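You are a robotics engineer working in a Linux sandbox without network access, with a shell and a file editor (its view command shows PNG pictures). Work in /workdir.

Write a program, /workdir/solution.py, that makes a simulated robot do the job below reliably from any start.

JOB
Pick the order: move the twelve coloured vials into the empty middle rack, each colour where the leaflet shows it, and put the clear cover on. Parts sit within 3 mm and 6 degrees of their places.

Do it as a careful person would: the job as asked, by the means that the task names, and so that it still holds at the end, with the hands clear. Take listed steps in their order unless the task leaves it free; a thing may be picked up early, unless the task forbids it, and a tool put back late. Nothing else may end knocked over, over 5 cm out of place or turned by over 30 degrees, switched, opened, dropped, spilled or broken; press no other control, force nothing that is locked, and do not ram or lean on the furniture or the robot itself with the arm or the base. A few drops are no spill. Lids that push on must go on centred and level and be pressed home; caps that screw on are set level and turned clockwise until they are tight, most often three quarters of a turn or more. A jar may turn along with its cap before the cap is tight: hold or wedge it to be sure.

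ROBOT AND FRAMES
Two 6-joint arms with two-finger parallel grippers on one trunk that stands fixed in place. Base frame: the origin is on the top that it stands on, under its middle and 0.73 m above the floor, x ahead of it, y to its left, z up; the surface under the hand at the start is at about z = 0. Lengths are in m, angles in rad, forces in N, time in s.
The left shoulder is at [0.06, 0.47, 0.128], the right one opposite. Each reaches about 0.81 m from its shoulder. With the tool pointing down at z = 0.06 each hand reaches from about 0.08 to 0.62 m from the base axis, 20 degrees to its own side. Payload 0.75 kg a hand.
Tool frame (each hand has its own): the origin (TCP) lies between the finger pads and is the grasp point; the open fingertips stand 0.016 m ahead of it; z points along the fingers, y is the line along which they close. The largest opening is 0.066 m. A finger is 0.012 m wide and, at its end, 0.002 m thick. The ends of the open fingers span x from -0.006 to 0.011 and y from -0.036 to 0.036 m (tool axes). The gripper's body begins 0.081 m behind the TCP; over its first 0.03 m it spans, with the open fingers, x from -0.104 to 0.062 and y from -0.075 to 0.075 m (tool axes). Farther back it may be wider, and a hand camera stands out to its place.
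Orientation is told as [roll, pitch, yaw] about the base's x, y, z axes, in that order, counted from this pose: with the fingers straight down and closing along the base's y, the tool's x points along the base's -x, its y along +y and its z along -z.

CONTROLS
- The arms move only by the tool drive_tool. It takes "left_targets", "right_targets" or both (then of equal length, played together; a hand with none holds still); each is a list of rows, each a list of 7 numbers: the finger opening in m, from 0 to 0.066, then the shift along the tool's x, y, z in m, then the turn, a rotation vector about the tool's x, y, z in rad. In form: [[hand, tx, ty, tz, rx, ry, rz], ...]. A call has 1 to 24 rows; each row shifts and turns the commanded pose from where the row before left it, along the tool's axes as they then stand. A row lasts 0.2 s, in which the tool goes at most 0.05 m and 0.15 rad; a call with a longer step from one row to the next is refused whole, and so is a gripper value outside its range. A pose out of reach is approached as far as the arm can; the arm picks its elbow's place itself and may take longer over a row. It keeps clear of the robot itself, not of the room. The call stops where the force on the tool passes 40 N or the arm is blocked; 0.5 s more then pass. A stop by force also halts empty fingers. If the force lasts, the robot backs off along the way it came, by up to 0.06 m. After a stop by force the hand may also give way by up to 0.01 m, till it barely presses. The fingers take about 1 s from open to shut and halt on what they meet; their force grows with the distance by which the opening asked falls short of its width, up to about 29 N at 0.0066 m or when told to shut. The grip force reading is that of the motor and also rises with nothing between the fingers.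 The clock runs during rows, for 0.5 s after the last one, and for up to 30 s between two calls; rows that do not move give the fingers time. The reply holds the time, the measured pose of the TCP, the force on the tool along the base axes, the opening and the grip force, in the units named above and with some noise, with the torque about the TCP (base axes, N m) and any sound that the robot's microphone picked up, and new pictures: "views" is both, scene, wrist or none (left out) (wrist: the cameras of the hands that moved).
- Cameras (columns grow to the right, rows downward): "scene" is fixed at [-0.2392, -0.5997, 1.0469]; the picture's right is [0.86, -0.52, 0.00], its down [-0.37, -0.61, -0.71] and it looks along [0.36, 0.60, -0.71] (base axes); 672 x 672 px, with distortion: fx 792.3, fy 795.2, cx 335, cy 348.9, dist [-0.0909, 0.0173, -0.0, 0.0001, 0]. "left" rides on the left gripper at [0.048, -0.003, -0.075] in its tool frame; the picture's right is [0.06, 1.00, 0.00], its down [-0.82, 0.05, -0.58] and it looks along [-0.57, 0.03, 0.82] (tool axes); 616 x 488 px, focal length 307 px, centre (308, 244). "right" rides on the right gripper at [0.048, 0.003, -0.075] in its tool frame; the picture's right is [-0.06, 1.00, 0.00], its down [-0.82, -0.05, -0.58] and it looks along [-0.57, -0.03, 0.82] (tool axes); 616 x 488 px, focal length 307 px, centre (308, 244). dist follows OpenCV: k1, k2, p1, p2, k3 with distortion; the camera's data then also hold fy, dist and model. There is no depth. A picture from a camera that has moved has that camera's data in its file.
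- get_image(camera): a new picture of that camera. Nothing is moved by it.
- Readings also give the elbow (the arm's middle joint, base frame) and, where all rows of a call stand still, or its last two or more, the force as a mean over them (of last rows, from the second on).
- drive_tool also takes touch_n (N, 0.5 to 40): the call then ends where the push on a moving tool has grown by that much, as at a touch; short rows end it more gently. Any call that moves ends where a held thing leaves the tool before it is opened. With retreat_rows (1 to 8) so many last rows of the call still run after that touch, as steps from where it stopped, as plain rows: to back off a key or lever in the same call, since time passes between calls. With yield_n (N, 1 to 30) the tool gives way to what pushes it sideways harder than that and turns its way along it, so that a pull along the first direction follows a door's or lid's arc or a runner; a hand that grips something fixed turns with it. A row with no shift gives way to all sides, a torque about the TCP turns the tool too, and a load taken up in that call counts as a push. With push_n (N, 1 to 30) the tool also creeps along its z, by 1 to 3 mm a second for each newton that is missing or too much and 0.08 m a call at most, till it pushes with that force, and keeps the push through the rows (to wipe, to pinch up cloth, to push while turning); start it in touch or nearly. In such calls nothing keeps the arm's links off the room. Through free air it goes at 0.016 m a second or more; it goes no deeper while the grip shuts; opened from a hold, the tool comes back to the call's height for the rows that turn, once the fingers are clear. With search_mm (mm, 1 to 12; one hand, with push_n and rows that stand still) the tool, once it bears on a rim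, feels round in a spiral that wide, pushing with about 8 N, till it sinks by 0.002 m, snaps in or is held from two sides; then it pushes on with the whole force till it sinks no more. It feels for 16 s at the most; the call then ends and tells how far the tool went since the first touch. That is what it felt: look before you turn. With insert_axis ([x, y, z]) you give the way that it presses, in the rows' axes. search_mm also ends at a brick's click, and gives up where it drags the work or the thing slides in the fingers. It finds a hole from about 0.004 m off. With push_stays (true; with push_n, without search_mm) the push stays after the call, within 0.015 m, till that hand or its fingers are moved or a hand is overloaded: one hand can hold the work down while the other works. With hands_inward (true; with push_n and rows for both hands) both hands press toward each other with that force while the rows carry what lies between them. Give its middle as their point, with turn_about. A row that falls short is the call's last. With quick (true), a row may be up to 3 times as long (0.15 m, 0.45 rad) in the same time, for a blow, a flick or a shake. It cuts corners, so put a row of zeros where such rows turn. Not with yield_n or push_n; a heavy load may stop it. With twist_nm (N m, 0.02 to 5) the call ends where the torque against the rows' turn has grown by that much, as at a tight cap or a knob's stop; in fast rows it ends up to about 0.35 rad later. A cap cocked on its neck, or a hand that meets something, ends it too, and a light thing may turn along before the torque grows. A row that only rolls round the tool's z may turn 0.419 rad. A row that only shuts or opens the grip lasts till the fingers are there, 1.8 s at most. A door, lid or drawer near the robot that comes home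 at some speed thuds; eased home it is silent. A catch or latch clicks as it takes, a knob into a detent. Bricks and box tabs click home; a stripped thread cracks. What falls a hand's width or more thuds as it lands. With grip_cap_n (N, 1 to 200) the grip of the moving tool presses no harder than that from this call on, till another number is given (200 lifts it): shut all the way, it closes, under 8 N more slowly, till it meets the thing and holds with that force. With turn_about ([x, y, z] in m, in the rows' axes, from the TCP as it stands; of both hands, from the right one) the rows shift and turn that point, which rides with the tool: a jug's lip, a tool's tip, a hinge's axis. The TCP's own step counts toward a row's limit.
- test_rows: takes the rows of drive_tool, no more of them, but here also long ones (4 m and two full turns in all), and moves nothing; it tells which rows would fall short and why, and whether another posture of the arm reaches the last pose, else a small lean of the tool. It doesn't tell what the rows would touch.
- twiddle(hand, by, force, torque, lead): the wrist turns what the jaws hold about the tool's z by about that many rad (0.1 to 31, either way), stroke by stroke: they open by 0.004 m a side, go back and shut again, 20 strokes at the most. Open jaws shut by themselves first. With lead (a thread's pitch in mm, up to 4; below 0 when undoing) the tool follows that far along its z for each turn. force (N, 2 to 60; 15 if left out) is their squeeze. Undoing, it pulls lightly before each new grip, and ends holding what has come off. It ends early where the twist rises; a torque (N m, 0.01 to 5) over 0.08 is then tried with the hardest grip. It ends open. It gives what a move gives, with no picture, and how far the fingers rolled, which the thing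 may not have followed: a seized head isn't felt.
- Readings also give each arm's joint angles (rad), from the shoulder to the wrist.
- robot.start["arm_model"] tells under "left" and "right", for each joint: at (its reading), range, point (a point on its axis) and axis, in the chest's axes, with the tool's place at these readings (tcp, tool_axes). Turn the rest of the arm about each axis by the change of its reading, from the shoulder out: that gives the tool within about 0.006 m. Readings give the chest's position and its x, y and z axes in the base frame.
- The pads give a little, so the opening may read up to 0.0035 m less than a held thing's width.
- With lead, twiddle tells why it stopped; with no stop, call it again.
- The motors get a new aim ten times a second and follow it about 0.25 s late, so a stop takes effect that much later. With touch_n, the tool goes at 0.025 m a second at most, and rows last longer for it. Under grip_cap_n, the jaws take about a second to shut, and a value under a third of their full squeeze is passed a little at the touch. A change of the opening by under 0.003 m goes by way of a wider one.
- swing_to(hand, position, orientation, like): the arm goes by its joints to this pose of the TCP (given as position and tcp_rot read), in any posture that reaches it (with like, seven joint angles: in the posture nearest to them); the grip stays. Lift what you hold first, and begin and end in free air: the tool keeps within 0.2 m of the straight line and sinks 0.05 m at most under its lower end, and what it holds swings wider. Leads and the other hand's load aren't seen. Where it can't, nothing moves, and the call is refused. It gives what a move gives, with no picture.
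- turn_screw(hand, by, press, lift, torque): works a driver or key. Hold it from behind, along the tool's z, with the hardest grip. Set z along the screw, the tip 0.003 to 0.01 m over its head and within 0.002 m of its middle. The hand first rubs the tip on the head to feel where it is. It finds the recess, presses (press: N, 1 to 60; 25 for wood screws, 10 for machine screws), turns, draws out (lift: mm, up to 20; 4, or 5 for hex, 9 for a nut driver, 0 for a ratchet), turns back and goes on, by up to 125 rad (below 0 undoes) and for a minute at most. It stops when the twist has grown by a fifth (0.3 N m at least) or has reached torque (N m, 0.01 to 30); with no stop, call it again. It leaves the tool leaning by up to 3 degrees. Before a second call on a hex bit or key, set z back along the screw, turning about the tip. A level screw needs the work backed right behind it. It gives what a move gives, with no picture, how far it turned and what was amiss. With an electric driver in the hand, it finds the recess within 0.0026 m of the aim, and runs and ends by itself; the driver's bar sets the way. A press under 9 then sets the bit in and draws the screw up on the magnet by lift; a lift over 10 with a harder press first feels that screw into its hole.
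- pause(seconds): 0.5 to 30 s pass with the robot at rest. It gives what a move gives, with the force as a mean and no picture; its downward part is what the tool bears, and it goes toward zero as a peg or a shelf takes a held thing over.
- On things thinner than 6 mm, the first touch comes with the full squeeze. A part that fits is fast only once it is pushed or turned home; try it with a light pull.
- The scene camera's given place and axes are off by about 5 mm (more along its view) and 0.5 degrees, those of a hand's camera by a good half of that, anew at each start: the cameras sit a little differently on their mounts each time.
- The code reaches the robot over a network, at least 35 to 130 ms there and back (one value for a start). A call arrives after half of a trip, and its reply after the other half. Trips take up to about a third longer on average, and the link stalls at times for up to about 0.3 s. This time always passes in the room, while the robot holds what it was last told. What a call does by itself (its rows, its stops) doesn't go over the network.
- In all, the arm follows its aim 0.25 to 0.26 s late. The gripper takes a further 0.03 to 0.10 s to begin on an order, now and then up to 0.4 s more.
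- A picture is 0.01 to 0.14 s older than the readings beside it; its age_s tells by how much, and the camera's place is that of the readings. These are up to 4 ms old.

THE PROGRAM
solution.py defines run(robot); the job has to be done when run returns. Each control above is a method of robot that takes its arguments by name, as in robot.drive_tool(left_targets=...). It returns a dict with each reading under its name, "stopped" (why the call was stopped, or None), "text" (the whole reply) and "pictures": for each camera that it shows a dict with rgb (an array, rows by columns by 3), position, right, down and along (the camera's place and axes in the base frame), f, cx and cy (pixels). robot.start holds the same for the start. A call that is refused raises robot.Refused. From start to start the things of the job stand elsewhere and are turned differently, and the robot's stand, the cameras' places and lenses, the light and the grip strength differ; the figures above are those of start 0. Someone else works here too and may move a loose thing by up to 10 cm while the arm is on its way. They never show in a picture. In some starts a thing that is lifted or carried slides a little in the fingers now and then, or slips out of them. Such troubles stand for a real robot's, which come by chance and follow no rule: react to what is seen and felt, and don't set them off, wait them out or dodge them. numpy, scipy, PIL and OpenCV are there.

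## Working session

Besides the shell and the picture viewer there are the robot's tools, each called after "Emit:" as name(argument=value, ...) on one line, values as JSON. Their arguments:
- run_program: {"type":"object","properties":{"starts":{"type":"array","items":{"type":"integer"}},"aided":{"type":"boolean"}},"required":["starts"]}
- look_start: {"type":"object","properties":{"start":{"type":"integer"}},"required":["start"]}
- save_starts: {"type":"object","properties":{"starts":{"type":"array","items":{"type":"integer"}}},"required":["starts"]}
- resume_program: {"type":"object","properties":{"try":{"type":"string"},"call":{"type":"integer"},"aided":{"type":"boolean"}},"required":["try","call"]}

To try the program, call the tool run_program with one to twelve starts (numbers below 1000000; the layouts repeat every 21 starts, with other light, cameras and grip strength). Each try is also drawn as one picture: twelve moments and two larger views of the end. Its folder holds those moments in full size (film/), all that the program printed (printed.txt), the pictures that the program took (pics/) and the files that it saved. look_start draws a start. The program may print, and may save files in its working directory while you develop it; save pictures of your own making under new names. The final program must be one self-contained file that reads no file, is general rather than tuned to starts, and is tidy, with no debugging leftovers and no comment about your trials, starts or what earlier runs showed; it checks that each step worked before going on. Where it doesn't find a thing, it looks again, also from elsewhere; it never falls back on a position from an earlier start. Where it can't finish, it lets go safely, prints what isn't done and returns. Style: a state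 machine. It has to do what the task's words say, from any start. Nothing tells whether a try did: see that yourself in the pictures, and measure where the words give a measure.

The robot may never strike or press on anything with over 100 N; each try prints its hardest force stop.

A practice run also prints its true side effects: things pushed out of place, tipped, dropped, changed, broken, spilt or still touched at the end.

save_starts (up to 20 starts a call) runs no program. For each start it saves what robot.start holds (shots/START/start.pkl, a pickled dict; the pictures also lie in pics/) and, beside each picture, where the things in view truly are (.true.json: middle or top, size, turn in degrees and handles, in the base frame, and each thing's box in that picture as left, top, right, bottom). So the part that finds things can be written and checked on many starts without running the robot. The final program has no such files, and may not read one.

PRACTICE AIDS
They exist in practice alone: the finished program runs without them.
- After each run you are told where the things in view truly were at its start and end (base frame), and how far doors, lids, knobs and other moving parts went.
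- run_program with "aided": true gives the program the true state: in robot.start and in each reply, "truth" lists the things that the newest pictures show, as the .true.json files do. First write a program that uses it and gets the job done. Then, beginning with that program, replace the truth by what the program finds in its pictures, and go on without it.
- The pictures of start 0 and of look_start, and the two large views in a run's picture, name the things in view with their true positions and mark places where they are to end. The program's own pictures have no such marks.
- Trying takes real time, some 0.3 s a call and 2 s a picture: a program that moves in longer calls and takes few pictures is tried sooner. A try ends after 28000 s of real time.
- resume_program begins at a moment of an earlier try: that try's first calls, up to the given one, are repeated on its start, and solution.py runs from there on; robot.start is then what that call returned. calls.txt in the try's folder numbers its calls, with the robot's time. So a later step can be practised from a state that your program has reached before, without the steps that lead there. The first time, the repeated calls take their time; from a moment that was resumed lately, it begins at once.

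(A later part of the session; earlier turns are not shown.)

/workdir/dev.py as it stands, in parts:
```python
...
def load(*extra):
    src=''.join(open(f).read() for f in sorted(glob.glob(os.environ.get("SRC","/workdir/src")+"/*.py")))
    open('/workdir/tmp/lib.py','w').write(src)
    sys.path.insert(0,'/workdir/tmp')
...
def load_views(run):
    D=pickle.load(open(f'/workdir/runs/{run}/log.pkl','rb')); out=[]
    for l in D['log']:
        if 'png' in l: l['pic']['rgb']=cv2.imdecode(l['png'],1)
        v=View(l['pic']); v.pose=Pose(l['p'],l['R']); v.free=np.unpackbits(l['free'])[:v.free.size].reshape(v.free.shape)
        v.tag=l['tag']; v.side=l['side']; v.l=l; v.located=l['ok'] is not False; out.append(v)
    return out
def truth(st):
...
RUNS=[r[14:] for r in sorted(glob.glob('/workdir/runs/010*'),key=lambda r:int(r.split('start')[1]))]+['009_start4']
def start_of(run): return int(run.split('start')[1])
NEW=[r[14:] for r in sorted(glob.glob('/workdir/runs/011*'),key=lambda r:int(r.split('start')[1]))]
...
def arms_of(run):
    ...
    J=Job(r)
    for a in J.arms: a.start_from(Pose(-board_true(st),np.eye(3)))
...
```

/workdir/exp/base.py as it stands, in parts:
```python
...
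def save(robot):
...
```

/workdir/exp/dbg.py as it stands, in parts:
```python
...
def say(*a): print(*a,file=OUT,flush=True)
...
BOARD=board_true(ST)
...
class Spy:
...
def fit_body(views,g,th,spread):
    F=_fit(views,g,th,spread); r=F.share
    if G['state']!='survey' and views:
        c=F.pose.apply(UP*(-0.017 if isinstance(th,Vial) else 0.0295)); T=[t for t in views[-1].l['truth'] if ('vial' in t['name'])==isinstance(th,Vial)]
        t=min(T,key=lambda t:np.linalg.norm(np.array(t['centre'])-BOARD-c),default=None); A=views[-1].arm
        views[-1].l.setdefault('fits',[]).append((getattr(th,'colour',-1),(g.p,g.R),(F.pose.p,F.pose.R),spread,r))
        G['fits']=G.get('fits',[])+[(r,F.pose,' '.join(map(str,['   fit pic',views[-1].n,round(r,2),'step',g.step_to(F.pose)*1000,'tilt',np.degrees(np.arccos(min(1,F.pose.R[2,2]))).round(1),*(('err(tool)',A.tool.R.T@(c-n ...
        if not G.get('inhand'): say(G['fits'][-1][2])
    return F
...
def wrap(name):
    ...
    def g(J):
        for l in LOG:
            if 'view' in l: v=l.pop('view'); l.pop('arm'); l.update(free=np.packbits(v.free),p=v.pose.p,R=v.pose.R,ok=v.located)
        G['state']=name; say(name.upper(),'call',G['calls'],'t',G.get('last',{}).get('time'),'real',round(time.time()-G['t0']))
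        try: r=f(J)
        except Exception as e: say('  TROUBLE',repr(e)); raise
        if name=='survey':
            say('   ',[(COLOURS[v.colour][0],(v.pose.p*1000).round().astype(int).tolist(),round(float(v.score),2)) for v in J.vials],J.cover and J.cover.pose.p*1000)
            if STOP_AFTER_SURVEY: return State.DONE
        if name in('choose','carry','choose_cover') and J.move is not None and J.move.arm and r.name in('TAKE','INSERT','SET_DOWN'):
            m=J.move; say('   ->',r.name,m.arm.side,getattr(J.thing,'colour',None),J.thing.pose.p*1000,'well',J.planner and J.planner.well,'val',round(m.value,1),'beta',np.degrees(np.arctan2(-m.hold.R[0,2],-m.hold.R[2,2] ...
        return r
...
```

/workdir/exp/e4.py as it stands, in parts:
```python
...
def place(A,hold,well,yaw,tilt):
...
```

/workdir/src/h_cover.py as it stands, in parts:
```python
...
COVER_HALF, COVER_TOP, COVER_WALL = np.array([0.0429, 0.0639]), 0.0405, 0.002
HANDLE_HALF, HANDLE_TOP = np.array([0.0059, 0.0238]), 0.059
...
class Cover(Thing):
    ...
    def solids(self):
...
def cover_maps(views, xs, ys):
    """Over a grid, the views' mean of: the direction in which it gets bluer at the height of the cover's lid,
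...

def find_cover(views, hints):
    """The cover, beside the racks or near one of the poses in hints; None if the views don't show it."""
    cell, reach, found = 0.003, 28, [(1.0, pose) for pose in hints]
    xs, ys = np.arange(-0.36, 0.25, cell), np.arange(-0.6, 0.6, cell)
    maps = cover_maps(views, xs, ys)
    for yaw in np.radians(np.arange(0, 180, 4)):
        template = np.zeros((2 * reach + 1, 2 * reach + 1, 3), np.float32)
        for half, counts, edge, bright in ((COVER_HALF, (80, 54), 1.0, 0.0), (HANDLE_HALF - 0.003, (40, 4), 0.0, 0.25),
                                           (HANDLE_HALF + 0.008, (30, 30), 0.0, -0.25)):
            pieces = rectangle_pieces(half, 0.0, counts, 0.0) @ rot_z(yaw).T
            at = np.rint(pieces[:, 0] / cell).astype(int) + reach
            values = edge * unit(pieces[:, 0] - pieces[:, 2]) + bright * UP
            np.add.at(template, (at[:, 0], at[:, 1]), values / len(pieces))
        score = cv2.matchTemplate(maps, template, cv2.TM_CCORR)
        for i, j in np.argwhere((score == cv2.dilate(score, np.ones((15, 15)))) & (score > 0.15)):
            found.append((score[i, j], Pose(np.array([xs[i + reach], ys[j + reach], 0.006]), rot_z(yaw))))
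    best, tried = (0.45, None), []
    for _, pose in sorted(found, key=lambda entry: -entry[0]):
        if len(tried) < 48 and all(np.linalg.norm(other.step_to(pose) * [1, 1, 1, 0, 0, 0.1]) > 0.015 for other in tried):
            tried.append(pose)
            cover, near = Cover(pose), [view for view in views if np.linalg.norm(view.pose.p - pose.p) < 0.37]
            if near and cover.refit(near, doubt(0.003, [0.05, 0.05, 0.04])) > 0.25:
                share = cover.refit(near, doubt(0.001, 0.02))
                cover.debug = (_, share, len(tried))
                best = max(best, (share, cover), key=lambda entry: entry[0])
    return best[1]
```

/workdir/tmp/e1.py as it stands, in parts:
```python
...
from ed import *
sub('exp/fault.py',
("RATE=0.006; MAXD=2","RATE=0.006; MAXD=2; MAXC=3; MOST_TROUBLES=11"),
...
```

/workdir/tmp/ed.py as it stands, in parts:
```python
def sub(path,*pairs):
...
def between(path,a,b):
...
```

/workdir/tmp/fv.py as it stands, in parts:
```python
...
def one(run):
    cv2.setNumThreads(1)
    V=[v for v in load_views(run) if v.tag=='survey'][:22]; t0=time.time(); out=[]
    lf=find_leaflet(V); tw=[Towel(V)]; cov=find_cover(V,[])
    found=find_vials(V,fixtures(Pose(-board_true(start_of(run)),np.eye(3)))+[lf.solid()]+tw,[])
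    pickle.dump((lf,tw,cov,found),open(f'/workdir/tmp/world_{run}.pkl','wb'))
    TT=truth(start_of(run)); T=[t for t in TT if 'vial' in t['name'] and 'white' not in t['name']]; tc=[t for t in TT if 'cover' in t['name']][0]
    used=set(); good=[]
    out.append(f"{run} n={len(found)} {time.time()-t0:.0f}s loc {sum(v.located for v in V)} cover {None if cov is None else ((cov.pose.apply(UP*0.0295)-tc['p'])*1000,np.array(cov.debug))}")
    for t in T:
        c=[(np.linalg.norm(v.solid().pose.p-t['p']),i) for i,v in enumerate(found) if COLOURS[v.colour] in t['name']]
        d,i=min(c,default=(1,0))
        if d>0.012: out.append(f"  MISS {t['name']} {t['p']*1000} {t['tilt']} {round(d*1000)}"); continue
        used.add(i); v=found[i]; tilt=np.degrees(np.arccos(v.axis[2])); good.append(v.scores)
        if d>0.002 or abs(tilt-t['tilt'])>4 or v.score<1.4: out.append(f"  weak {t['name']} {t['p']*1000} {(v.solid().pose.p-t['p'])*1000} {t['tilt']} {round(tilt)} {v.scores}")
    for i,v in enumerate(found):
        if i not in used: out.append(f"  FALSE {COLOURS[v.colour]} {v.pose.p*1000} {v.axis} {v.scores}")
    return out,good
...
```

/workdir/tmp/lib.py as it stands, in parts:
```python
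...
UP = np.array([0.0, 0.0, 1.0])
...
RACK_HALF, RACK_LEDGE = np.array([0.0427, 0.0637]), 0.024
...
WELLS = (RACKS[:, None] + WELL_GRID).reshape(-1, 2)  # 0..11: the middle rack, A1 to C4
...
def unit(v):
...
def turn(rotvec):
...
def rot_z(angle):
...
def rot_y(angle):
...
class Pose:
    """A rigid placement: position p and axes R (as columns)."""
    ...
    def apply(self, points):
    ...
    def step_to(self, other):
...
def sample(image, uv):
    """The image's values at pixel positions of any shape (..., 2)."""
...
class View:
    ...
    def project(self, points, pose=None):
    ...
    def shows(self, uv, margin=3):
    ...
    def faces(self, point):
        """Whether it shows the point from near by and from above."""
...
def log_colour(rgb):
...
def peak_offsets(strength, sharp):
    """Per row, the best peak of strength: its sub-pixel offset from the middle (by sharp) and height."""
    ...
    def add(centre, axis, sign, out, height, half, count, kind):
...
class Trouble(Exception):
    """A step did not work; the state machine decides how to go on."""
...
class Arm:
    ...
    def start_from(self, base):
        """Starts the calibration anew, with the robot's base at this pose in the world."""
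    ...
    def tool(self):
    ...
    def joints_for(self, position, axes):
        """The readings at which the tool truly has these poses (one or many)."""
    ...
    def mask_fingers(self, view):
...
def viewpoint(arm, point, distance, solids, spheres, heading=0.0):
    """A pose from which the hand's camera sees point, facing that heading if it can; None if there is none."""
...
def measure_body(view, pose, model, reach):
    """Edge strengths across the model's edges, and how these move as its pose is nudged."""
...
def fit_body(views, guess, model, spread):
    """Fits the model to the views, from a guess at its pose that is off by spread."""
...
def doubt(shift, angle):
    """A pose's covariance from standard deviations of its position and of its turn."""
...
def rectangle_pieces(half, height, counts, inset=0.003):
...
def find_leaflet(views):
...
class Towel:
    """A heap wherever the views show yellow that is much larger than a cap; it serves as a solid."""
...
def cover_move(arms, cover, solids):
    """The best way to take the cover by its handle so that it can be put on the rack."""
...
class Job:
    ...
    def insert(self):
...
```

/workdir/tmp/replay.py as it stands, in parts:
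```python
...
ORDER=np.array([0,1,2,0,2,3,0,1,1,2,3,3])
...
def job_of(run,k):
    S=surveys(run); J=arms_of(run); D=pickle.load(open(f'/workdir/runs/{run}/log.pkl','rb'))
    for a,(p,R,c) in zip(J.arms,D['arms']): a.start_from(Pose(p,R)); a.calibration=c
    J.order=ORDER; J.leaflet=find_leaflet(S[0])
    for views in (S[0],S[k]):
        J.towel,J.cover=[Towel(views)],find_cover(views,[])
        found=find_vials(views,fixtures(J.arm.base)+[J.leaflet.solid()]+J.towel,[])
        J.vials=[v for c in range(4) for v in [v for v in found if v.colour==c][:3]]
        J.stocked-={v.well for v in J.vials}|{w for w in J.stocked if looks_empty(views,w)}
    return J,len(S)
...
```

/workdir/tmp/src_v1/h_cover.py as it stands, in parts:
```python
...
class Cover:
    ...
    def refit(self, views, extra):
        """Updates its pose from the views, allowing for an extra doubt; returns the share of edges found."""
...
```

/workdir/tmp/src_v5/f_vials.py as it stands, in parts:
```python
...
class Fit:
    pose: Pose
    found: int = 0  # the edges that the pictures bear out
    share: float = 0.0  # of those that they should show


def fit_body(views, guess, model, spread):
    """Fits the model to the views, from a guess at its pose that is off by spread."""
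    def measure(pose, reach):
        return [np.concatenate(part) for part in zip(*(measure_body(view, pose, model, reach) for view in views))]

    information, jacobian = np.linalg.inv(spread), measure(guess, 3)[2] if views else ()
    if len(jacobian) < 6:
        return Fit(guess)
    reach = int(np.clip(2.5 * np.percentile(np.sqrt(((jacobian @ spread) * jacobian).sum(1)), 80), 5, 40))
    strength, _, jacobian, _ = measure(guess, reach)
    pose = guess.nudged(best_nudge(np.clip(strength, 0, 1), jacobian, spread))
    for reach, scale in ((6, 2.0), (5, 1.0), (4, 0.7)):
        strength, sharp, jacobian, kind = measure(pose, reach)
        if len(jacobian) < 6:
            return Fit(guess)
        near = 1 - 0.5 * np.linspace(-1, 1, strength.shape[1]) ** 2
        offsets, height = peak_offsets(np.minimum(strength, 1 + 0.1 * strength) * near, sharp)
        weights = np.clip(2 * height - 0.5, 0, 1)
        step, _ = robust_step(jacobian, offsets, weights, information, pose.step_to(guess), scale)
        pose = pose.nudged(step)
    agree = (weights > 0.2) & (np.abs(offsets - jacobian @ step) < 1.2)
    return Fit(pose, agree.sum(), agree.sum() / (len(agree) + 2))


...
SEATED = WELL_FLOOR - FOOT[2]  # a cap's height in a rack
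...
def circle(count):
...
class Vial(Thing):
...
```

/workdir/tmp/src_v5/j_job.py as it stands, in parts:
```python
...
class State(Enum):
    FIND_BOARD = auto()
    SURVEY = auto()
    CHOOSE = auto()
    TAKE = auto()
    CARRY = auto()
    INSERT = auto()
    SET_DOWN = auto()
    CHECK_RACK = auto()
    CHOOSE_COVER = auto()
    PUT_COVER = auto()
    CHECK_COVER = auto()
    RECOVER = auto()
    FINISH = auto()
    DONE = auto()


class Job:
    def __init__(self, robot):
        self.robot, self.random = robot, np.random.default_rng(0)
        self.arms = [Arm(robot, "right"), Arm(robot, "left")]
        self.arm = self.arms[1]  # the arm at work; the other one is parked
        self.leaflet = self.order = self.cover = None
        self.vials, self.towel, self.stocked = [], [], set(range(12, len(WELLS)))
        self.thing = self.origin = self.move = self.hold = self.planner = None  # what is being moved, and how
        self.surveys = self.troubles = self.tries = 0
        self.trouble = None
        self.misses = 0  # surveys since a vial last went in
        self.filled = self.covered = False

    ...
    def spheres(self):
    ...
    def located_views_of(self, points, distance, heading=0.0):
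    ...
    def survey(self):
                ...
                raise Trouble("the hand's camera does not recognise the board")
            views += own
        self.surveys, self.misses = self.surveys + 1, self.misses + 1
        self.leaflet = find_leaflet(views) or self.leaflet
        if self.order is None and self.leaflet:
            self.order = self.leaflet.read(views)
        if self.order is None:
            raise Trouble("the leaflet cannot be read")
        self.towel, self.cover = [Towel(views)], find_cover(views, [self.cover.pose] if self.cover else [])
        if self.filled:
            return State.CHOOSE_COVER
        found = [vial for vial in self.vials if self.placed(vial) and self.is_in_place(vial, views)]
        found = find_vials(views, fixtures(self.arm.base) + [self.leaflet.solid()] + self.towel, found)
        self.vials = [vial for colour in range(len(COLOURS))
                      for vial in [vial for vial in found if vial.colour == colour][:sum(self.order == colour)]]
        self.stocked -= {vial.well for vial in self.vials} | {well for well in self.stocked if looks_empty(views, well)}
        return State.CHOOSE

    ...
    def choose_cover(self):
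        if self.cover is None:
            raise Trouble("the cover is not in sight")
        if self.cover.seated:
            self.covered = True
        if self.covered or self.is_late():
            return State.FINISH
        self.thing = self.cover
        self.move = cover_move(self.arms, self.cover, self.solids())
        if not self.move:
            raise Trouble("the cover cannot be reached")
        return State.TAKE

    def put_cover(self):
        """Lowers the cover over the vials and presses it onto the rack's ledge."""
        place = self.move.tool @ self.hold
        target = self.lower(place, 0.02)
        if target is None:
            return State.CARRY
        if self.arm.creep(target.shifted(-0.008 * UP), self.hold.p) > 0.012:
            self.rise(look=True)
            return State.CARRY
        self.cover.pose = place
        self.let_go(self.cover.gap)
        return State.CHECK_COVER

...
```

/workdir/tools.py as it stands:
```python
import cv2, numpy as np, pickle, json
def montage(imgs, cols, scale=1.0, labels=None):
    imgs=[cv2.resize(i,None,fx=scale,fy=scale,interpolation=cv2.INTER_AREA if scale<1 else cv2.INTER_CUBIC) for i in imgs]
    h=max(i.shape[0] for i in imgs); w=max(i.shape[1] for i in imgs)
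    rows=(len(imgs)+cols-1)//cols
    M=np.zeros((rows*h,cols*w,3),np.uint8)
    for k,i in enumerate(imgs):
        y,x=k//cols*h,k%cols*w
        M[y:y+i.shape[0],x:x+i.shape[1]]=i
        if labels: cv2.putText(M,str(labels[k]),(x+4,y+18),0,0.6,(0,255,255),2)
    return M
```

```bash
cd /workdir; python3 - <<'E'
import sys; sys.path.insert(0,'tmp')
from ed import *
old=between('src/h_cover.py','def find_cover(',None)
new='''def level_covers(views):
    """Guesses at a cover that stands beside the racks, best first."""
    cell, reach, found = 0.003, 28, []
    xs, ys = np.arange(-0.36, 0.25, cell), np.arange(-0.6, 0.6, cell)
    maps = cover_maps(views, xs, ys)
    for yaw in np.radians(np.arange(0, 180, 4)):
        template = np.zeros((2 * reach + 1, 2 * reach + 1, 3), np.float32)
        for half, counts, edge, bright in ((COVER_HALF, (80, 54), 1.0, 0.0), (HANDLE_HALF - 0.003, (40, 4), 0.0, 0.25),
                                           (HANDLE_HALF + 0.008, (30, 30), 0.0, -0.25)):
            pieces = rectangle_pieces(half, 0.0, counts, 0.0) @ rot_z(yaw).T
            at = np.rint(pieces[:, 0] / cell).astype(int) + reach
            values = edge * unit(pieces[:, 0] - pieces[:, 2]) + bright * UP
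            np.add.at(template, (at[:, 0], at[:, 1]), values / len(pieces))
        score = cv2.matchTemplate(maps, template, cv2.TM_CCORR)
        for i, j in np.argwhere((score == cv2.dilate(score, np.ones((15, 15)))) & (score > 0.15)):
            found.append((score[i, j], Pose(np.array([xs[i + reach], ys[j + reach], 0.006]), rot_z(yaw))))
    return distinct([pose for _, pose in sorted(found, key=lambda entry: -entry[0])], 48)


def fallen_covers(views, place):
    """Guesses at a cover that fell near a place and may lean on something, from a search for its bright handle."""
    views, rng = [view for view in views if view.faces(place)], np.random.default_rng(0)
    levels = [log_colour(cv2.blur(view.rgb.min(2), (3, 3))) for view in views]
    pattern = np.concatenate([np.linspace(-1, 1, 5)[:, None] * [0, HANDLE_HALF[1] - 0.004, 0],
                              rectangle_pieces(HANDLE_HALF + 0.008, 0.0, (4, 1), 0.008)[:, :2].mean(1)])

    def axes(tries):
        return rot_z(tries[..., 3]) @ turn(tries[..., 4:] * [1, 0, 0])

    def contrast(tries):
        points, total, count = tries[:, None, :3] + pattern @ np.swapaxes(axes(tries), 1, 2), np.zeros(len(tries)), 1.0
        for view, level in zip(views, levels):
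            uv = view.project(points)
            shown, values = view.shows(uv).all(1), sample(level, uv)
            lead = np.sort(values[:, :5], 1)[:, :2].mean(1) - np.sort(values[:, 5:], 1)[:, 5:9].mean(1)
            total, count = total + shown * np.tanh(lead / 0.7), count + shown
        return total / count

    pool = np.r_[place[:2], 0.088, 0, 0] + rng.uniform(-1, 1, (50000, 5)) * [0.08, 0.08, 0.037, np.pi / 2, 0.7]
    pool = pool[np.argsort(-contrast(pool))[:200]]
    for scatter in 0.95 ** np.arange(25)[:, None] * [0.003, 0.003, 0.005, 0.1, 0.15]:
        tries = pool + rng.standard_normal(pool.shape) * scatter
        pool = np.where((contrast(tries) > contrast(pool))[:, None], tries, pool)
    handles = distinct([Pose(entry[:3], axes(entry)) for entry in pool[np.argsort(-contrast(pool))]], 6)
    return [handle @ Pose(rot_y(roll) @ UP * (0.006 - HANDLE_TOP), rot_y(roll))
            for handle in handles for roll in np.arange(-0.75, 0.8, 0.25)]


def distinct(poses, most):
    """The first few of the poses that differ from each other."""
    chosen = []
    for pose in poses:
        if len(chosen) < most and all(np.linalg.norm(other.step_to(pose) * [1, 1, 1, 0, 0, 0.1]) > 0.015 for other in chosen):
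            chosen.append(pose)
    return chosen


def find_cover(views, guesses, spread):
    """The cover that fits the views best, from guesses that are off by spread; None if none fits."""
    best = (0.5, None)
    for pose in guesses:
        cover, near = Cover(pose), [view for view in views if np.linalg.norm(view.pose.p - pose.p) < 0.37]
        if cover.refit(near, spread) > 0.25 and cover.refit(near, doubt(0.002, 0.04)) > 0.35:
            fit = fit_body(near, cover.pose, cover, doubt(0.001, 0.02))
            best = max(best, (fit.found / (fit.found / (fit.share + 1e-9) + 10), Cover(fit.pose)), key=lambda entry: entry[0])
    return best[1]
'''
sub('src/h_cover.py',(old,new))
E
cat > tmp/cv7.py <<'E'
import sys; sys.path.insert(0,'/workdir')
from dev import *
def scan(views,guesses,spread,true):
    r=[]
    for pose in guesses:
        cover, near = Cover(pose), [view for view in views if np.linalg.norm(view.pose.p - pose.p) < 0.37]
        a=cover.refit(near, spread)
        if a>0.2:
            b=cover.refit(near, doubt(0.002, 0.04)); F=fit_body(near, cover.pose, cover, doubt(0.001, 0.02))
            r.append((round(float(F.share),2),int(F.found),round(np.linalg.norm(F.pose.apply(UP*0.0295)-true)*1000),round(float(a),2),round(float(b),2)))
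    r.sort(reverse=True); return [x for x in r if x[2]<=2][:1],[x for x in r if 2<x[2]<=12][:1],[x for x in r if x[2]>12][:1],sum(x[2]<=2 for x in r)
def tilted(st):
    cv2.setNumThreads(1); out=[]
    P,h,V=pickle.load(open(f'tmp/tilt_020_start{st}.pkl','rb'))
    for S in [V[:22],V[22:54],V[54:86],V[86:118]]:
        t0=time.time(); near=P.p+[0.03,-0.03,0]
        out.append(f"{st} {scan(S,fallen_covers(S,near),doubt(0.006,0.12),P.apply(UP*0.0295))} level {scan(S,level_covers(S),doubt(0.003,[0.05,0.05,0.04]),P.apply(UP*0.0295))} {time.time()-t0:.0f}s")
    return out
def level(run):
    cv2.setNumThreads(1); t0=time.time()
    V=[v for v in load_views(run) if v.tag=='survey'][:22]; tc=[t for t in truth(start_of(run)) if 'cover' in t['name']][0]
    return [f"{run} {scan(V,level_covers(V),doubt(0.003,[0.05,0.05,0.04]),tc['p'])} {time.time()-t0:.0f}s"]
if __name__=='__main__':
    from multiprocessing import Pool
    for o in Pool(2).imap(tilted,(243,245,251,254,258)): print('\n'.join(o),flush=True)
    for o in Pool(2).imap(level,NEW+RUNS): print('\n'.join(o),flush=True)
E
OMP_NUM_THREADS=1 timeout 570 python3 tmp/cv7.py
```

```text
243 ([(0.66, 358, 0, 0.66, 0.66)], [(0.34, 181, 3, 0.29, 0.31)], [(0.35, 155, 28, 0.3, 0.36)], 8) level ([], [], [(0.5, 22, 483, 0.5, 0.48)], 0) 16s
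243 ([], [], [(0.25, 102, 124, 0.23, 0.22)], 0) level ([], [], [(0.29, 35, 462, 0.25, 0.3)], 0) 11s
243 ([(0.61, 254, 0, 0.61, 0.6)], [(0.42, 177, 8, 0.39, 0.41)], [(0.34, 133, 15, 0.34, 0.33)], 6) level ([], [], [(0.38, 200, 259, 0.36, 0.39)], 0) 16s
243 ([], [], [(0.26, 88, 136, 0.21, 0.21)], 0) level ([], [], [(0.32, 53, 485, 0.26, 0.27)], 0) 12s
245 ([(0.66, 295, 0, 0.48, 0.66)], [(0.42, 171, 6, 0.38, 0.41)], [(0.38, 180, 14, 0.32, 0.34)], 12) level ([], [], [(0.37, 42, 456, 0.27, 0.37)], 0) 15s
245 ([(0.67, 240, 0, 0.52, 0.66)], [(0.43, 159, 4, 0.43, 0.41)], [(0.39, 125, 13, 0.36, 0.4)], 13) level ([], [], [(0.36, 50, 467, 0.28, 0.36)], 0) 15s
245 ([(0.7, 272, 0, 0.7, 0.7)], [(0.45, 182, 4, 0.35, 0.45)], [(0.31, 119, 21, 0.27, 0.3)], 13) level ([], [], [(0.36, 167, 182, 0.34, 0.34)], 0) 16s
245 ([], [], [(0.34, 91, 57, 0.29, 0.35)], 0) level ([], [], [(0.31, 39, 482, 0.29, 0.31)], 0) 14s
251 ([(0.68, 215, 0, 0.37, 0.67)], [(0.35, 102, 7, 0.31, 0.31)], [(0.35, 179, 109, 0.33, 0.34)], 10) level ([], [], [(0.4, 106, 228, 0.26, 0.4)], 0) 14s
251 ([(0.73, 267, 0, 0.59, 0.7)], [(0.33, 120, 7, 0.32, 0.33)], [(0.35, 203, 115, 0.32, 0.35)], 3) level ([], [], [(0.35, 66, 492, 0.29, 0.34)], 0) 18s
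251 ([(0.73, 242, 0, 0.44, 0.68)], [(0.38, 114, 3, 0.36, 0.4)], [(0.35, 108, 18, 0.32, 0.35)], 10) level ([], [], [(0.32, 78, 474, 0.3, 0.31)], 0) 15s
251 ([(0.71, 346, 0, 0.52, 0.64)], [(0.39, 194, 6, 0.34, 0.38)], [(0.34, 174, 13, 0.27, 0.31)], 11) level ([], [], [(0.34, 61, 503, 0.27, 0.28)], 0) 16s
254 ([(0.67, 299, 0, 0.69, 0.67)], [(0.43, 186, 4, 0.4, 0.4)], [(0.39, 141, 25, 0.36, 0.39)], 6) level ([], [], [(0.5, 126, 326, 0.39, 0.44)], 0) 15s
254 ([(0.73, 526, 0, 0.54, 0.73)], [(0.39, 260, 5, 0.39, 0.39)], [(0.37, 274, 17, 0.38, 0.37)], 12) level ([], [], [(0.44, 44, 401, 0.46, 0.48)], 0) 25s
254 ([(0.61, 143, 1, 0.57, 0.62)], [(0.44, 111, 6, 0.38, 0.45)], [(0.47, 135, 47, 0.41, 0.46)], 1) level ([], [], [(0.47, 43, 447, 0.41, 0.43)], 0) 13s
254 ([(0.74, 370, 0, 0.45, 0.72)], [(0.44, 225, 6, 0.4, 0.44)], [(0.43, 221, 13, 0.4, 0.38)], 8) level ([], [], [(0.4, 148, 210, 0.37, 0.36)], 0) 17s
258 ([(0.73, 328, 0, 0.73, 0.73)], [(0.41, 185, 4, 0.38, 0.41)], [(0.34, 168, 19, 0.29, 0.31)], 7) level ([], [], [(0.4, 176, 250, 0.37, 0.4)], 0) 14s
258 ([(0.73, 564, 0, 0.46, 0.73)], [(0.38, 292, 6, 0.37, 0.37)], [(0.31, 254, 13, 0.3, 0.31)], 11) level ([], [], [(0.38, 63, 482, 0.4, 0.39)], 0) 22s
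258 ([(0.65, 205, 0, 0.62, 0.66)], [(0.42, 136, 7, 0.38, 0.41)], [(0.38, 114, 15, 0.34, 0.35)], 12) level ([], [], [(0.45, 42, 456, 0.33, 0.44)], 0) 12s
258 ([(0.75, 529, 0, 0.74, 0.74)], [(0.41, 286, 4, 0.4, 0.39)], [(0.38, 256, 13, 0.39, 0.38)], 9) level ([], [], [(0.62, 51, 263, 0.59, 0.6)], 0) 20s
011_start1 ([(0.67, 267, 0, 0.68, 0.67)], [], [(0.38, 51, 270, 0.4, 0.39)], 2) 5s
011_start3 ([(0.73, 276, 0, 0.74, 0.74)], [], [(0.31, 119, 26, 0.3, 0.31)], 4) 5s
011_start5 ([(0.77, 275, 1, 0.76, 0.76)], [], [(0.34, 167, 451, 0.3, 0.34)], 5) 4s
011_start6 ([(0.74, 309, 1, 0.74, 0.74)], [], [(0.45, 56, 635, 0.31, 0.42)], 4) 5s
011_start8 ([(0.84, 316, 1, 0.83, 0.83)], [], [(0.34, 60, 605, 0.31, 0.34)], 5) 5s
011_start9 ([(0.75, 286, 1, 0.76, 0.75)], [], [(0.4, 156, 27, 0.41, 0.41)], 4) 5s
011_start12 ([(0.77, 260, 0, 0.78, 0.77)], [(0.21, 71, 7, 0.21, 0.23)], [(0.41, 66, 604, 0.38, 0.41)], 4) 6s
011_start13 ([(0.87, 307, 1, 0.86, 0.86)], [], [(0.36, 137, 28, 0.33, 0.34)], 4) 6s
011_start14 ([(0.72, 252, 1, 0.72, 0.73)], [], [(0.46, 38, 331, 0.32, 0.46)], 2) 4s
011_start18 ([(0.78, 288, 0, 0.72, 0.78)], [], [(0.45, 80, 702, 0.45, 0.42)], 3) 5s
010_start0 ([(0.65, 133, 1, 0.65, 0.65)], [], [(0.57, 129, 402, 0.56, 0.59)], 3) 4s
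010_start2 ([(0.74, 171, 1, 0.76, 0.74)], [], [(0.43, 81, 27, 0.38, 0.41)], 4) 3s
010_start7 ([(0.74, 134, 1, 0.77, 0.74)], [], [(0.38, 72, 29, 0.37, 0.39)], 3) 4s
010_start8 ([(0.92, 157, 0, 0.94, 0.92)], [], [(0.41, 34, 236, 0.32, 0.39)], 1) 3s
010_start10 ([(0.81, 134, 1, 0.81, 0.81)], [], [(0.37, 31, 149, 0.38, 0.4)], 4) 3s
010_start11 ([(0.75, 115, 0, 0.75, 0.77)], [], [(0.43, 32, 186, 0.39, 0.38)], 2) 3s
010_start14 ([(0.68, 103, 1, 0.67, 0.68)], [], [(0.49, 44, 567, 0.4, 0.38)], 2) 3s
010_start15 ([(0.84, 155, 1, 0.83, 0.84)], [], [(0.42, 78, 28, 0.43, 0.43)], 3) 3s
010_start16 ([(0.79, 140, 0, 0.82, 0.8)], [], [(0.39, 72, 30, 0.4, 0.39)], 4) 3s
010_start17 ([(0.88, 140, 1, 0.89, 0.88)], [], [(0.52, 96, 139, 0.42, 0.51)], 1) 3s
010_start19 ([(0.82, 136, 1, 0.44, 0.82)], [(0.26, 46, 10, 0.26, 0.23)], [(0.47, 104, 162, 0.45, 0.48)], 3) 3s
010_start20 ([(0.86, 160, 1, 0.86, 0.86)], [(0.31, 53, 5, 0.23, 0.3)], [(0.51, 42, 610, 0.42, 0.44)], 3) 3s
009_start4 ([(0.85, 171, 1, 0.84, 0.84)], [], [(0.51, 33, 566, 0.3, 0.48)], 3) 4s
```

```bash
cd /workdir; cat > tmp/cv8.py <<'E'
import sys; sys.path.insert(0,'/workdir')
from dev import *
def kinds(views,pose):
    s,sh,j,k=[np.concatenate(p) for p in zip(*(measure_body(v,pose,Cover,4) for v in views))]
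    near = 1 - 0.5 * np.linspace(-1, 1, s.shape[1]) ** 2
    o,h=peak_offsets(np.minimum(s, 1 + 0.1 * s) * near, sh); a=(np.clip(2*h-.5,0,1)>.2)&(np.abs(o)<1.2)
    return np.array([a[k==i].sum()/((k==i).sum()+10) for i in range(3)])
def scan(views,guesses,spread,true):
    r=[]
    for pose in guesses:
        cover, near = Cover(pose), [view for view in views if np.linalg.norm(view.pose.p - pose.p) < 0.37]
        if cover.refit(near, spread)>0.25:
            cover.refit(near, doubt(0.002, 0.04)); F=fit_body(near, cover.pose, cover, doubt(0.001, 0.02))
            if F.found: r.append((np.linalg.norm(F.pose.apply(UP*0.0295)-true)*1000,F.share,F.found,*kinds(near,F.pose)))
    return r
def tilted(st):
    cv2.setNumThreads(1); out=[]
    P,h,V=pickle.load(open(f'tmp/tilt_020_start{st}.pkl','rb'))
    for S in [V[:22],V[22:54],V[54:86],V[86:118]]:
        near=P.p+[0.03,-0.03,0]; G=fallen_covers(S,near); hp=P.apply(UP*0.053)
        print(st,sum(v.faces(near) for v in S),sum(v.faces(hp) for v in S),[round(np.linalg.norm(g.apply(UP*0.053)-hp)*1000) for g in G[::7]],flush=True)
        out+=scan(S,G,doubt(0.006,0.12),P.apply(UP*0.0295))+scan(S,level_covers(S),doubt(0.003,[0.05,0.05,0.04]),P.apply(UP*0.0295))
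    return out
def level(run):
    cv2.setNumThreads(1)
    V=[v for v in load_views(run) if v.tag=='survey'][:22]; tc=[t for t in truth(start_of(run)) if 'cover' in t['name']][0]
    return scan(V,level_covers(V),doubt(0.003,[0.05,0.05,0.04]),tc['p'])
if __name__=='__main__':
    from multiprocessing import Pool
    R=sum(Pool(2).map(tilted,(243,245,251,254,258),1),[])+sum(Pool(2).map(level,NEW+RUNS,1),[])
    R=np.array(R); np.save('tmp/cv8.npy',R); g=R[R[:,0]<1.6]; b=R[R[:,0]>5]
    for name,f in (('share',lambda r:r[:,1]),('damped',lambda r:r[:,2]/(r[:,2]/r[:,1]+40)),('outline',lambda r:r[:,3]),('rim',lambda r:r[:,4]),('handle',lambda r:r[:,5]),('min',lambda r:r[:,3:].min(1)),('mean',lambda r:r[:,3:].mean(1)),('geo',lambda r:r[:,3:].prod(1)**(1/3))):
        print(name,np.sort(f(g))[[0,1,2,5,10,20]],np.sort(f(b))[-6:])
E
OMP_NUM_THREADS=1 timeout 570 python3 tmp/cv8.py
```

```text
245 7 6 [5, 4, 9, 14, 7, 4]
243 11 7 [3, 3, 2, 6, 2, 10]
243 7 3 [150, 137, 151, 130, 138, 143]
245 5 3 [128, 4, 3, 7, 9, 6]
243 8 5 [2, 9, 6, 4, 9, 152]
245 6 4 [4, 13, 8, 3, 26, 5]
243 6 2 [155, 149, 142, 150, 147, 153]
245 6 5 [131, 132, 105, 126, 118, 61]
251 5 3 [124, 118, 122, 7, 5, 8]
254 7 5 [4, 2, 6, 5, 8, 151]
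251 4 4 [123, 125, 117, 115, 116, 16]
254 15 6 [1, 3, 4, 16, 4, 27]
251 7 4 [5, 5, 13, 14, 15, 125]
251 8 6 [3, 3, 5, 127, 10, 12]
254 3 1 [65, 49, 23, 19, 41, 7]
258 8 5 [3, 8, 7, 19, 18, 16]
254 12 6 [1, 1, 2, 4, 25, 84]
258 14 11 [2, 5, 12, 2, 5, 9]
258 5 4 [5, 11, 4, 9, 36, 12]
258 13 9 [5, 15, 2, 20, 15, 15]
share [0.38 0.6  0.6  0.61 0.63 0.64] [0.51 0.52 0.57 0.57 0.6  0.62]
damped [0.36 0.52 0.53 0.54 0.55 0.57] [0.41 0.41 0.42 0.42 0.43 0.49]
outline [0.4  0.45 0.52 0.53 0.54 0.57] [0.53 0.53 0.54 0.62 0.78 0.78]
rim [0.29 0.29 0.29 0.29 0.29 0.32] [0.48 0.49 0.5  0.51 0.52 0.52]
handle [0.41 0.44 0.45 0.51 0.68 0.69] [0.57 0.57 0.58 0.59 0.6  0.61]
min [0.29 0.29 0.29 0.29 0.29 0.32] [0.33 0.33 0.33 0.33 0.34 0.38]
mean [0.38 0.52 0.53 0.55 0.56 0.56] [0.41 0.41 0.41 0.43 0.43 0.48]
geo [0.37 0.48 0.5  0.51 0.52 0.54] [0.4  0.4  0.41 0.41 0.42 0.46]
```

```bash
cd /workdir; python3 - <<'E'
import sys; sys.path.insert(0,'tmp')
from ed import *
sub('src/f_vials.py',
('''    found: int = 0  # the edges that the pictures bear out
    share: float = 0.0  # of those that they should show
''','''    expected: int = 0  # the edges that the pictures should show
    found: int = 0  # those that they bear out

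    @property
    def share(self):
        return self.found / (self.expected + 2)
'''),
('return Fit(pose, agree.sum(), agree.sum() / (len(agree) + 2))','return Fit(pose, len(agree), agree.sum())'))
sub('src/h_cover.py',
('''            best = max(best, (fit.found / (fit.found / (fit.share + 1e-9) + 10), Cover(fit.pose)), key=lambda entry: entry[0])
''','''            best = max(best, (fit.found / (fit.expected + 40), Cover(fit.pose)), key=lambda entry: entry[0])
'''),
('[0.08, 0.08, 0.037, np.pi / 2, 0.7]','[0.07, 0.07, 0.037, np.pi / 2, 0.7]'))
sub('src/j_job.py',
('''    CHOOSE_COVER = auto()
''','''    CHOOSE_COVER = auto()
    SEEK_COVER = auto()
'''),
('''        self.leaflet = self.order = self.cover = None
''','''        self.leaflet = self.order = self.cover = None
        self.cover_was = Pose(RACK_LEDGE * UP, np.eye(3))  # where to look for the cover when it is out of sight
'''),
('''        self.towel, self.cover = [Towel(views)], find_cover(views, [self.cover.pose] if self.cover else [])
''','''        self.towel, self.cover_was = [Towel(views)], self.cover.pose if self.cover else self.cover_was
        self.cover = find_cover(views, [self.cover_was] + level_covers(views), doubt(0.003, [0.05, 0.05, 0.04]))
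'''),
('''        if self.cover is None:
            raise Trouble("the cover is not in sight")
        if self.cover.seated:
''','''        if self.cover is None:
            return State.SEEK_COVER
        if self.cover.seated:
'''),
('''    def put_cover(self):
''','''    def seek_cover(self):
        """Looks from several sides at where the cover was last, for it may have fallen onto something."""
        place = np.r_[self.cover_was.p[:2], 0.08]
        around = np.c_[0.07 * circle(5), np.zeros(5)] @ rot_z(self.random.uniform(0, 2 * np.pi))
        views = self.located_views_of(place + around, 0.21)
        self.cover = find_cover(views, fallen_covers(views, place), doubt(0.006, 0.12))
        if self.cover is None:
            raise Trouble("the cover is not in sight")
        return State.CHOOSE_COVER

    def put_cover(self):
'''))
sub('tmp/replay.py',('find_cover(views,[])','find_cover(views,level_covers(views),doubt(0.003,[0.05,0.05,0.04]))'))
sub('tmp/fv.py',('find_cover(V,[])','find_cover(V,level_covers(V),doubt(0.003,[0.05,0.05,0.04]))'),(',np.array(cov.debug)',''))
E
cat > tmp/cv9.py <<'E'
import sys; sys.path.insert(0,'/workdir'); sys.path.insert(0,'/workdir/tmp')
from dev import *
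from replay import ORDER
for st in (243,245,251,254,258):
    run=f'020_start{st}'; P,h,V=pickle.load(open(f'tmp/tilt_{run}.pkl','rb')); J=arms_of(run); D=pickle.load(open(f'/workdir/runs/{run}/log.pkl','rb'))
    for a,(p,R,c) in zip(J.arms,D['arms']): a.start_from(Pose(p,R)); a.calibration=c
    del D
    J.leaflet=find_leaflet(V[:22]); J.vials=[Vial(int(ORDER[w]),Pose(np.r_[WELLS[w],SEATED],np.eye(3))) for w in range(12)]
    J.cover=J.thing=Cover(P); m=cover_move(J.arms,J.cover,J.solids()); print(st,m.value,m and (m.arm.side,m.tool.R[:,2],m.arm.joints_for(m.tool.p,m.tool.R)))
    place=np.r_[P.p[:2],0.08]
    for arm in J.arms:
        J.arm=arm; J.thing=None
        for d in np.c_[0.07*circle(5),np.zeros(5)]:
            pose=viewpoint(arm,place+d,0.21,J.solids(),J.spheres(),0.0)
            if pose is None: print('   none'); continue
            v=V[0]; v.width=0.066; v.free[:]=1; arm.mask_fingers(v); v.pose=pose@arm.mount
            print('  ',arm.side,d[:2],'tip z',round(pose.p[2],3),'shown',v.shows(v.project(P.apply(Cover.spheres[:,:3]+UP*0.04))).mean().round(2),v.faces(P.apply(UP*0.055)),v.faces(place))
E
OMP_NUM_THREADS=1 timeout 570 python3 tmp/cv9.py
```

```text
243 -0.35754499927292777 ('left', array([ 0.6 ,  0.14, -0.79]), array([-1.35,  0.75,  1.2 ,  0.71,  1.29, -0.24]))
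   right [0.07 0.  ] tip z 0.199 shown 0.33 False True
   right [0.02 0.07] tip z 0.199 shown 0.38 False True
   right [-0.06  0.04] tip z 0.199 shown 1.0 True True
   right [-0.06 -0.04] tip z 0.208 shown 0.88 True True
   right [ 0.02 -0.07] tip z 0.208 shown 0.58 True True
   left [0.07 0.  ] tip z 0.206 shown 0.25 False False
   left [0.02 0.07] tip z 0.208 shown 0.58 True True
   left [-0.06  0.04] tip z 0.208 shown 0.83 True True
   left [-0.06 -0.04] tip z 0.208 shown 0.92 True True
   left [ 0.02 -0.07] tip z 0.199 shown 0.5 False True
245 -0.8496512846408946 ('left', array([ 0.22,  0.01, -0.98]), array([-1.25,  0.76,  1.04,  0.27,  1.26,  0.38]))
   right [0.07 0.  ] tip z 0.206 shown 0.42 False False
   right [0.02 0.07] tip z 0.199 shown 0.5 True True
   right [-0.06  0.04] tip z 0.206 shown 0.96 True True
   right [-0.06 -0.04] tip z 0.208 shown 0.83 True True
   right [ 0.02 -0.07] tip z 0.208 shown 0.62 True True
   left [0.07 0.  ] tip z 0.206 shown 0.42 False False
   left [0.02 0.07] tip z 0.208 shown 0.62 True True
   left [-0.06  0.04] tip z 0.207 shown 0.79 True True
   left [-0.06 -0.04] tip z 0.207 shown 0.92 True True
   left [ 0.02 -0.07] tip z 0.199 shown 0.54 True True
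251 -0.31676366089851543 ('left', array([ 0.13,  0.15, -0.98]), array([-1.26,  0.85,  0.9 ,  0.11,  1.48,  0.5 ]))
   right [0.07 0.  ] tip z 0.205 shown 0.42 False False
   right [0.02 0.07] tip z 0.199 shown 0.54 True True
   right [-0.06  0.04] tip z 0.206 shown 0.96 True True
   right [-0.06 -0.04] tip z 0.206 shown 0.79 True True
   right [ 0.02 -0.07] tip z 0.208 shown 0.67 True True
   left [0.07 0.  ] tip z 0.205 shown 0.42 False False
   left [0.02 0.07] tip z 0.208 shown 0.71 True True
   left [-0.06  0.04] tip z 0.207 shown 0.83 True True
   left [-0.06 -0.04] tip z 0.207 shown 0.96 True True
   left [ 0.02 -0.07] tip z 0.205 shown 0.54 True True
254 -0.4018469979551106 ('right', array([ 0.54,  0.14, -0.83]), array([ 1.2 ,  0.25,  1.91, -0.77,  0.71,  0.03]))
   right [0.07 0.  ] tip z 0.208 shown 0.29 False False
   right [0.02 0.07] tip z 0.208 shown 0.67 True True
   right [-0.06  0.04] tip z 0.207 shown 0.83 True True
   right [-0.06 -0.04] tip z 0.207 shown 0.83 True True
   right [ 0.02 -0.07] tip z 0.207 shown 0.62 True True
   left [0.07 0.  ] tip z 0.189 shown 0.5 True True
   left [0.02 0.07] tip z 0.199 shown 0.71 True True
   left [-0.06  0.04] tip z 0.199 shown 0.96 True True
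   left [-0.06 -0.04] tip z 0.189 shown 0.92 True True
   left [ 0.02 -0.07] tip z 0.176 shown 0.46 True True
258 -0.5038791571998793 ('right', array([ 0.26,  0.32, -0.91]), array([ 1.01,  0.45,  1.56, -0.04,  0.71,  0.17]))
   right [0.07 0.  ] tip z 0.205 shown 0.38 False False
   right [0.02 0.07] tip z 0.205 shown 0.5 False True
   right [-0.06  0.04] tip z 0.208 shown 0.88 True True
   right [-0.06 -0.04] tip z 0.208 shown 0.83 True True
   right [ 0.02 -0.07] tip z 0.208 shown 0.67 True True
   left [0.07 0.  ] tip z 0.199 shown 0.46 False True
   left [0.02 0.07] tip z 0.206 shown 0.79 True True
   left [-0.06  0.04] tip z 0.207 shown 0.88 True True
   left [-0.06 -0.04] tip z 0.199 shown 0.88 True True
   left [ 0.02 -0.07] tip z 0.189 shown 0.54 True True
```

```bash
cd /workdir; python3 - <<'E'
import sys; sys.path.insert(0,'tmp')
from ed import *
sub('src/j_job.py',
('''        place = np.r_[self.cover_was.p[:2], 0.08]
        around = np.c_[0.07 * circle(5), np.zeros(5)] @ rot_z(self.random.uniform(0, 2 * np.pi))
        views = self.located_views_of(place + around, 0.21)
''','''        place = np.r_[self.cover_was.p[:2], 0.08]
        around = np.c_[circle(6), np.zeros(6)] @ rot_z(self.random.uniform(0, 2 * np.pi)) * (0.05, 0.08, 0.0)
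        views = self.located_views_of(place + around - (0.045, 0.0, 0.0), 0.22)
'''))
sub('exp/fault.py',('MAXD=2;','MAXD=0;'))
sub('exp/dbg.py',("if G['state']!='survey' and views:","if G['state'] not in('survey','seek_cover') and views:"),
("        if name in('choose','carry'","        if name=='seek_cover': say('   cover',J.cover.pose.apply(UP*0.0295)*1000,J.cover.pose.R[:,2],[((np.array(t['centre'])-BOARD)*1000,t['tilt']) for t in G['truth'] if 'cover' in t['name']])\n        if name in('choose','carry'"))
E
python3 build.py exp/dbg.py exp/fault.py; cat tmp/sumrun.py
```

```text
2078 lines
import sys,re,glob,numpy as np
np.set_printoptions(precision=1,suppress=True,linewidth=200)
for f in sorted(glob.glob(f'/workdir/runs/{sys.argv[1]}*/out.txt')):
    L=open(f).read().splitlines(); E=[]; n=lambda k:sum(l.startswith(k) for l in L)
    print('==',f.split('/')[3],'takes',n('TAKE'),'ins',n('INSERT'),'set',n('SET_DOWN'),'put',n('PUT_COVER'),'surv',n('SURVEY'),'noloc',sum('loc False' in l for l in L),L[-1][:80])
    state=''; fmax=0
    for i,l in enumerate(L):
        if l[:1].isupper(): state=l.split()[0]; first=True
        if 'TROUBLE' in l or ('SET_DOWN' in l and 'val 0.0' in l): print('  ',i+1,state,l.strip()[:130])
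        m=re.match(r'\s+(held|fit) pic (\d+) ([\d.]+) step \[([^]]*)\] tilt ([\d.]+) (?:err\(tool\) \[([^]]*)\] true tilt (\d+))?',l+' ')
        if m:
            st=np.array(m.group(4).split(),float); e=np.array((m.group(6) or '0 0 0').split(),float)
            if (m.group(1)=='held' and (np.linalg.norm(st[:3])>3 or np.abs(st[3:]).max()>80)) or np.abs(e).max()>3.2 or float(m.group(3))<0.42: print('  ',i+1,state,re.sub(' +',' ',l)[:150])
        m=re.match(r'\s+creep r \[([^]]*)\] t \[([^]]*)\] z \[([^]]*)\] F \[([^]]*)\]',l)
        if m:
            r,t,z,F=(np.array(g.split(),float) for g in m.groups())
            if state=='INSERT' and first and (z[-1]>2 or F.max()>9): print('  ',i+1,'insert: z',z[-4:],'F',F[-4:],'Fmax',F.max(),'at z',z[F.argmax()],'r,t',r[F.argmax()],t[F.argmax()])
            if state=='TAKE' and first and (z[-1]>2 or F.max()>9): print('  ',i+1,'take: z',z[-4:],'F',F[-4:])
            if np.abs(F).max()>25: print('  ',i+1,state,'force',np.abs(F).max())
            first=False
```

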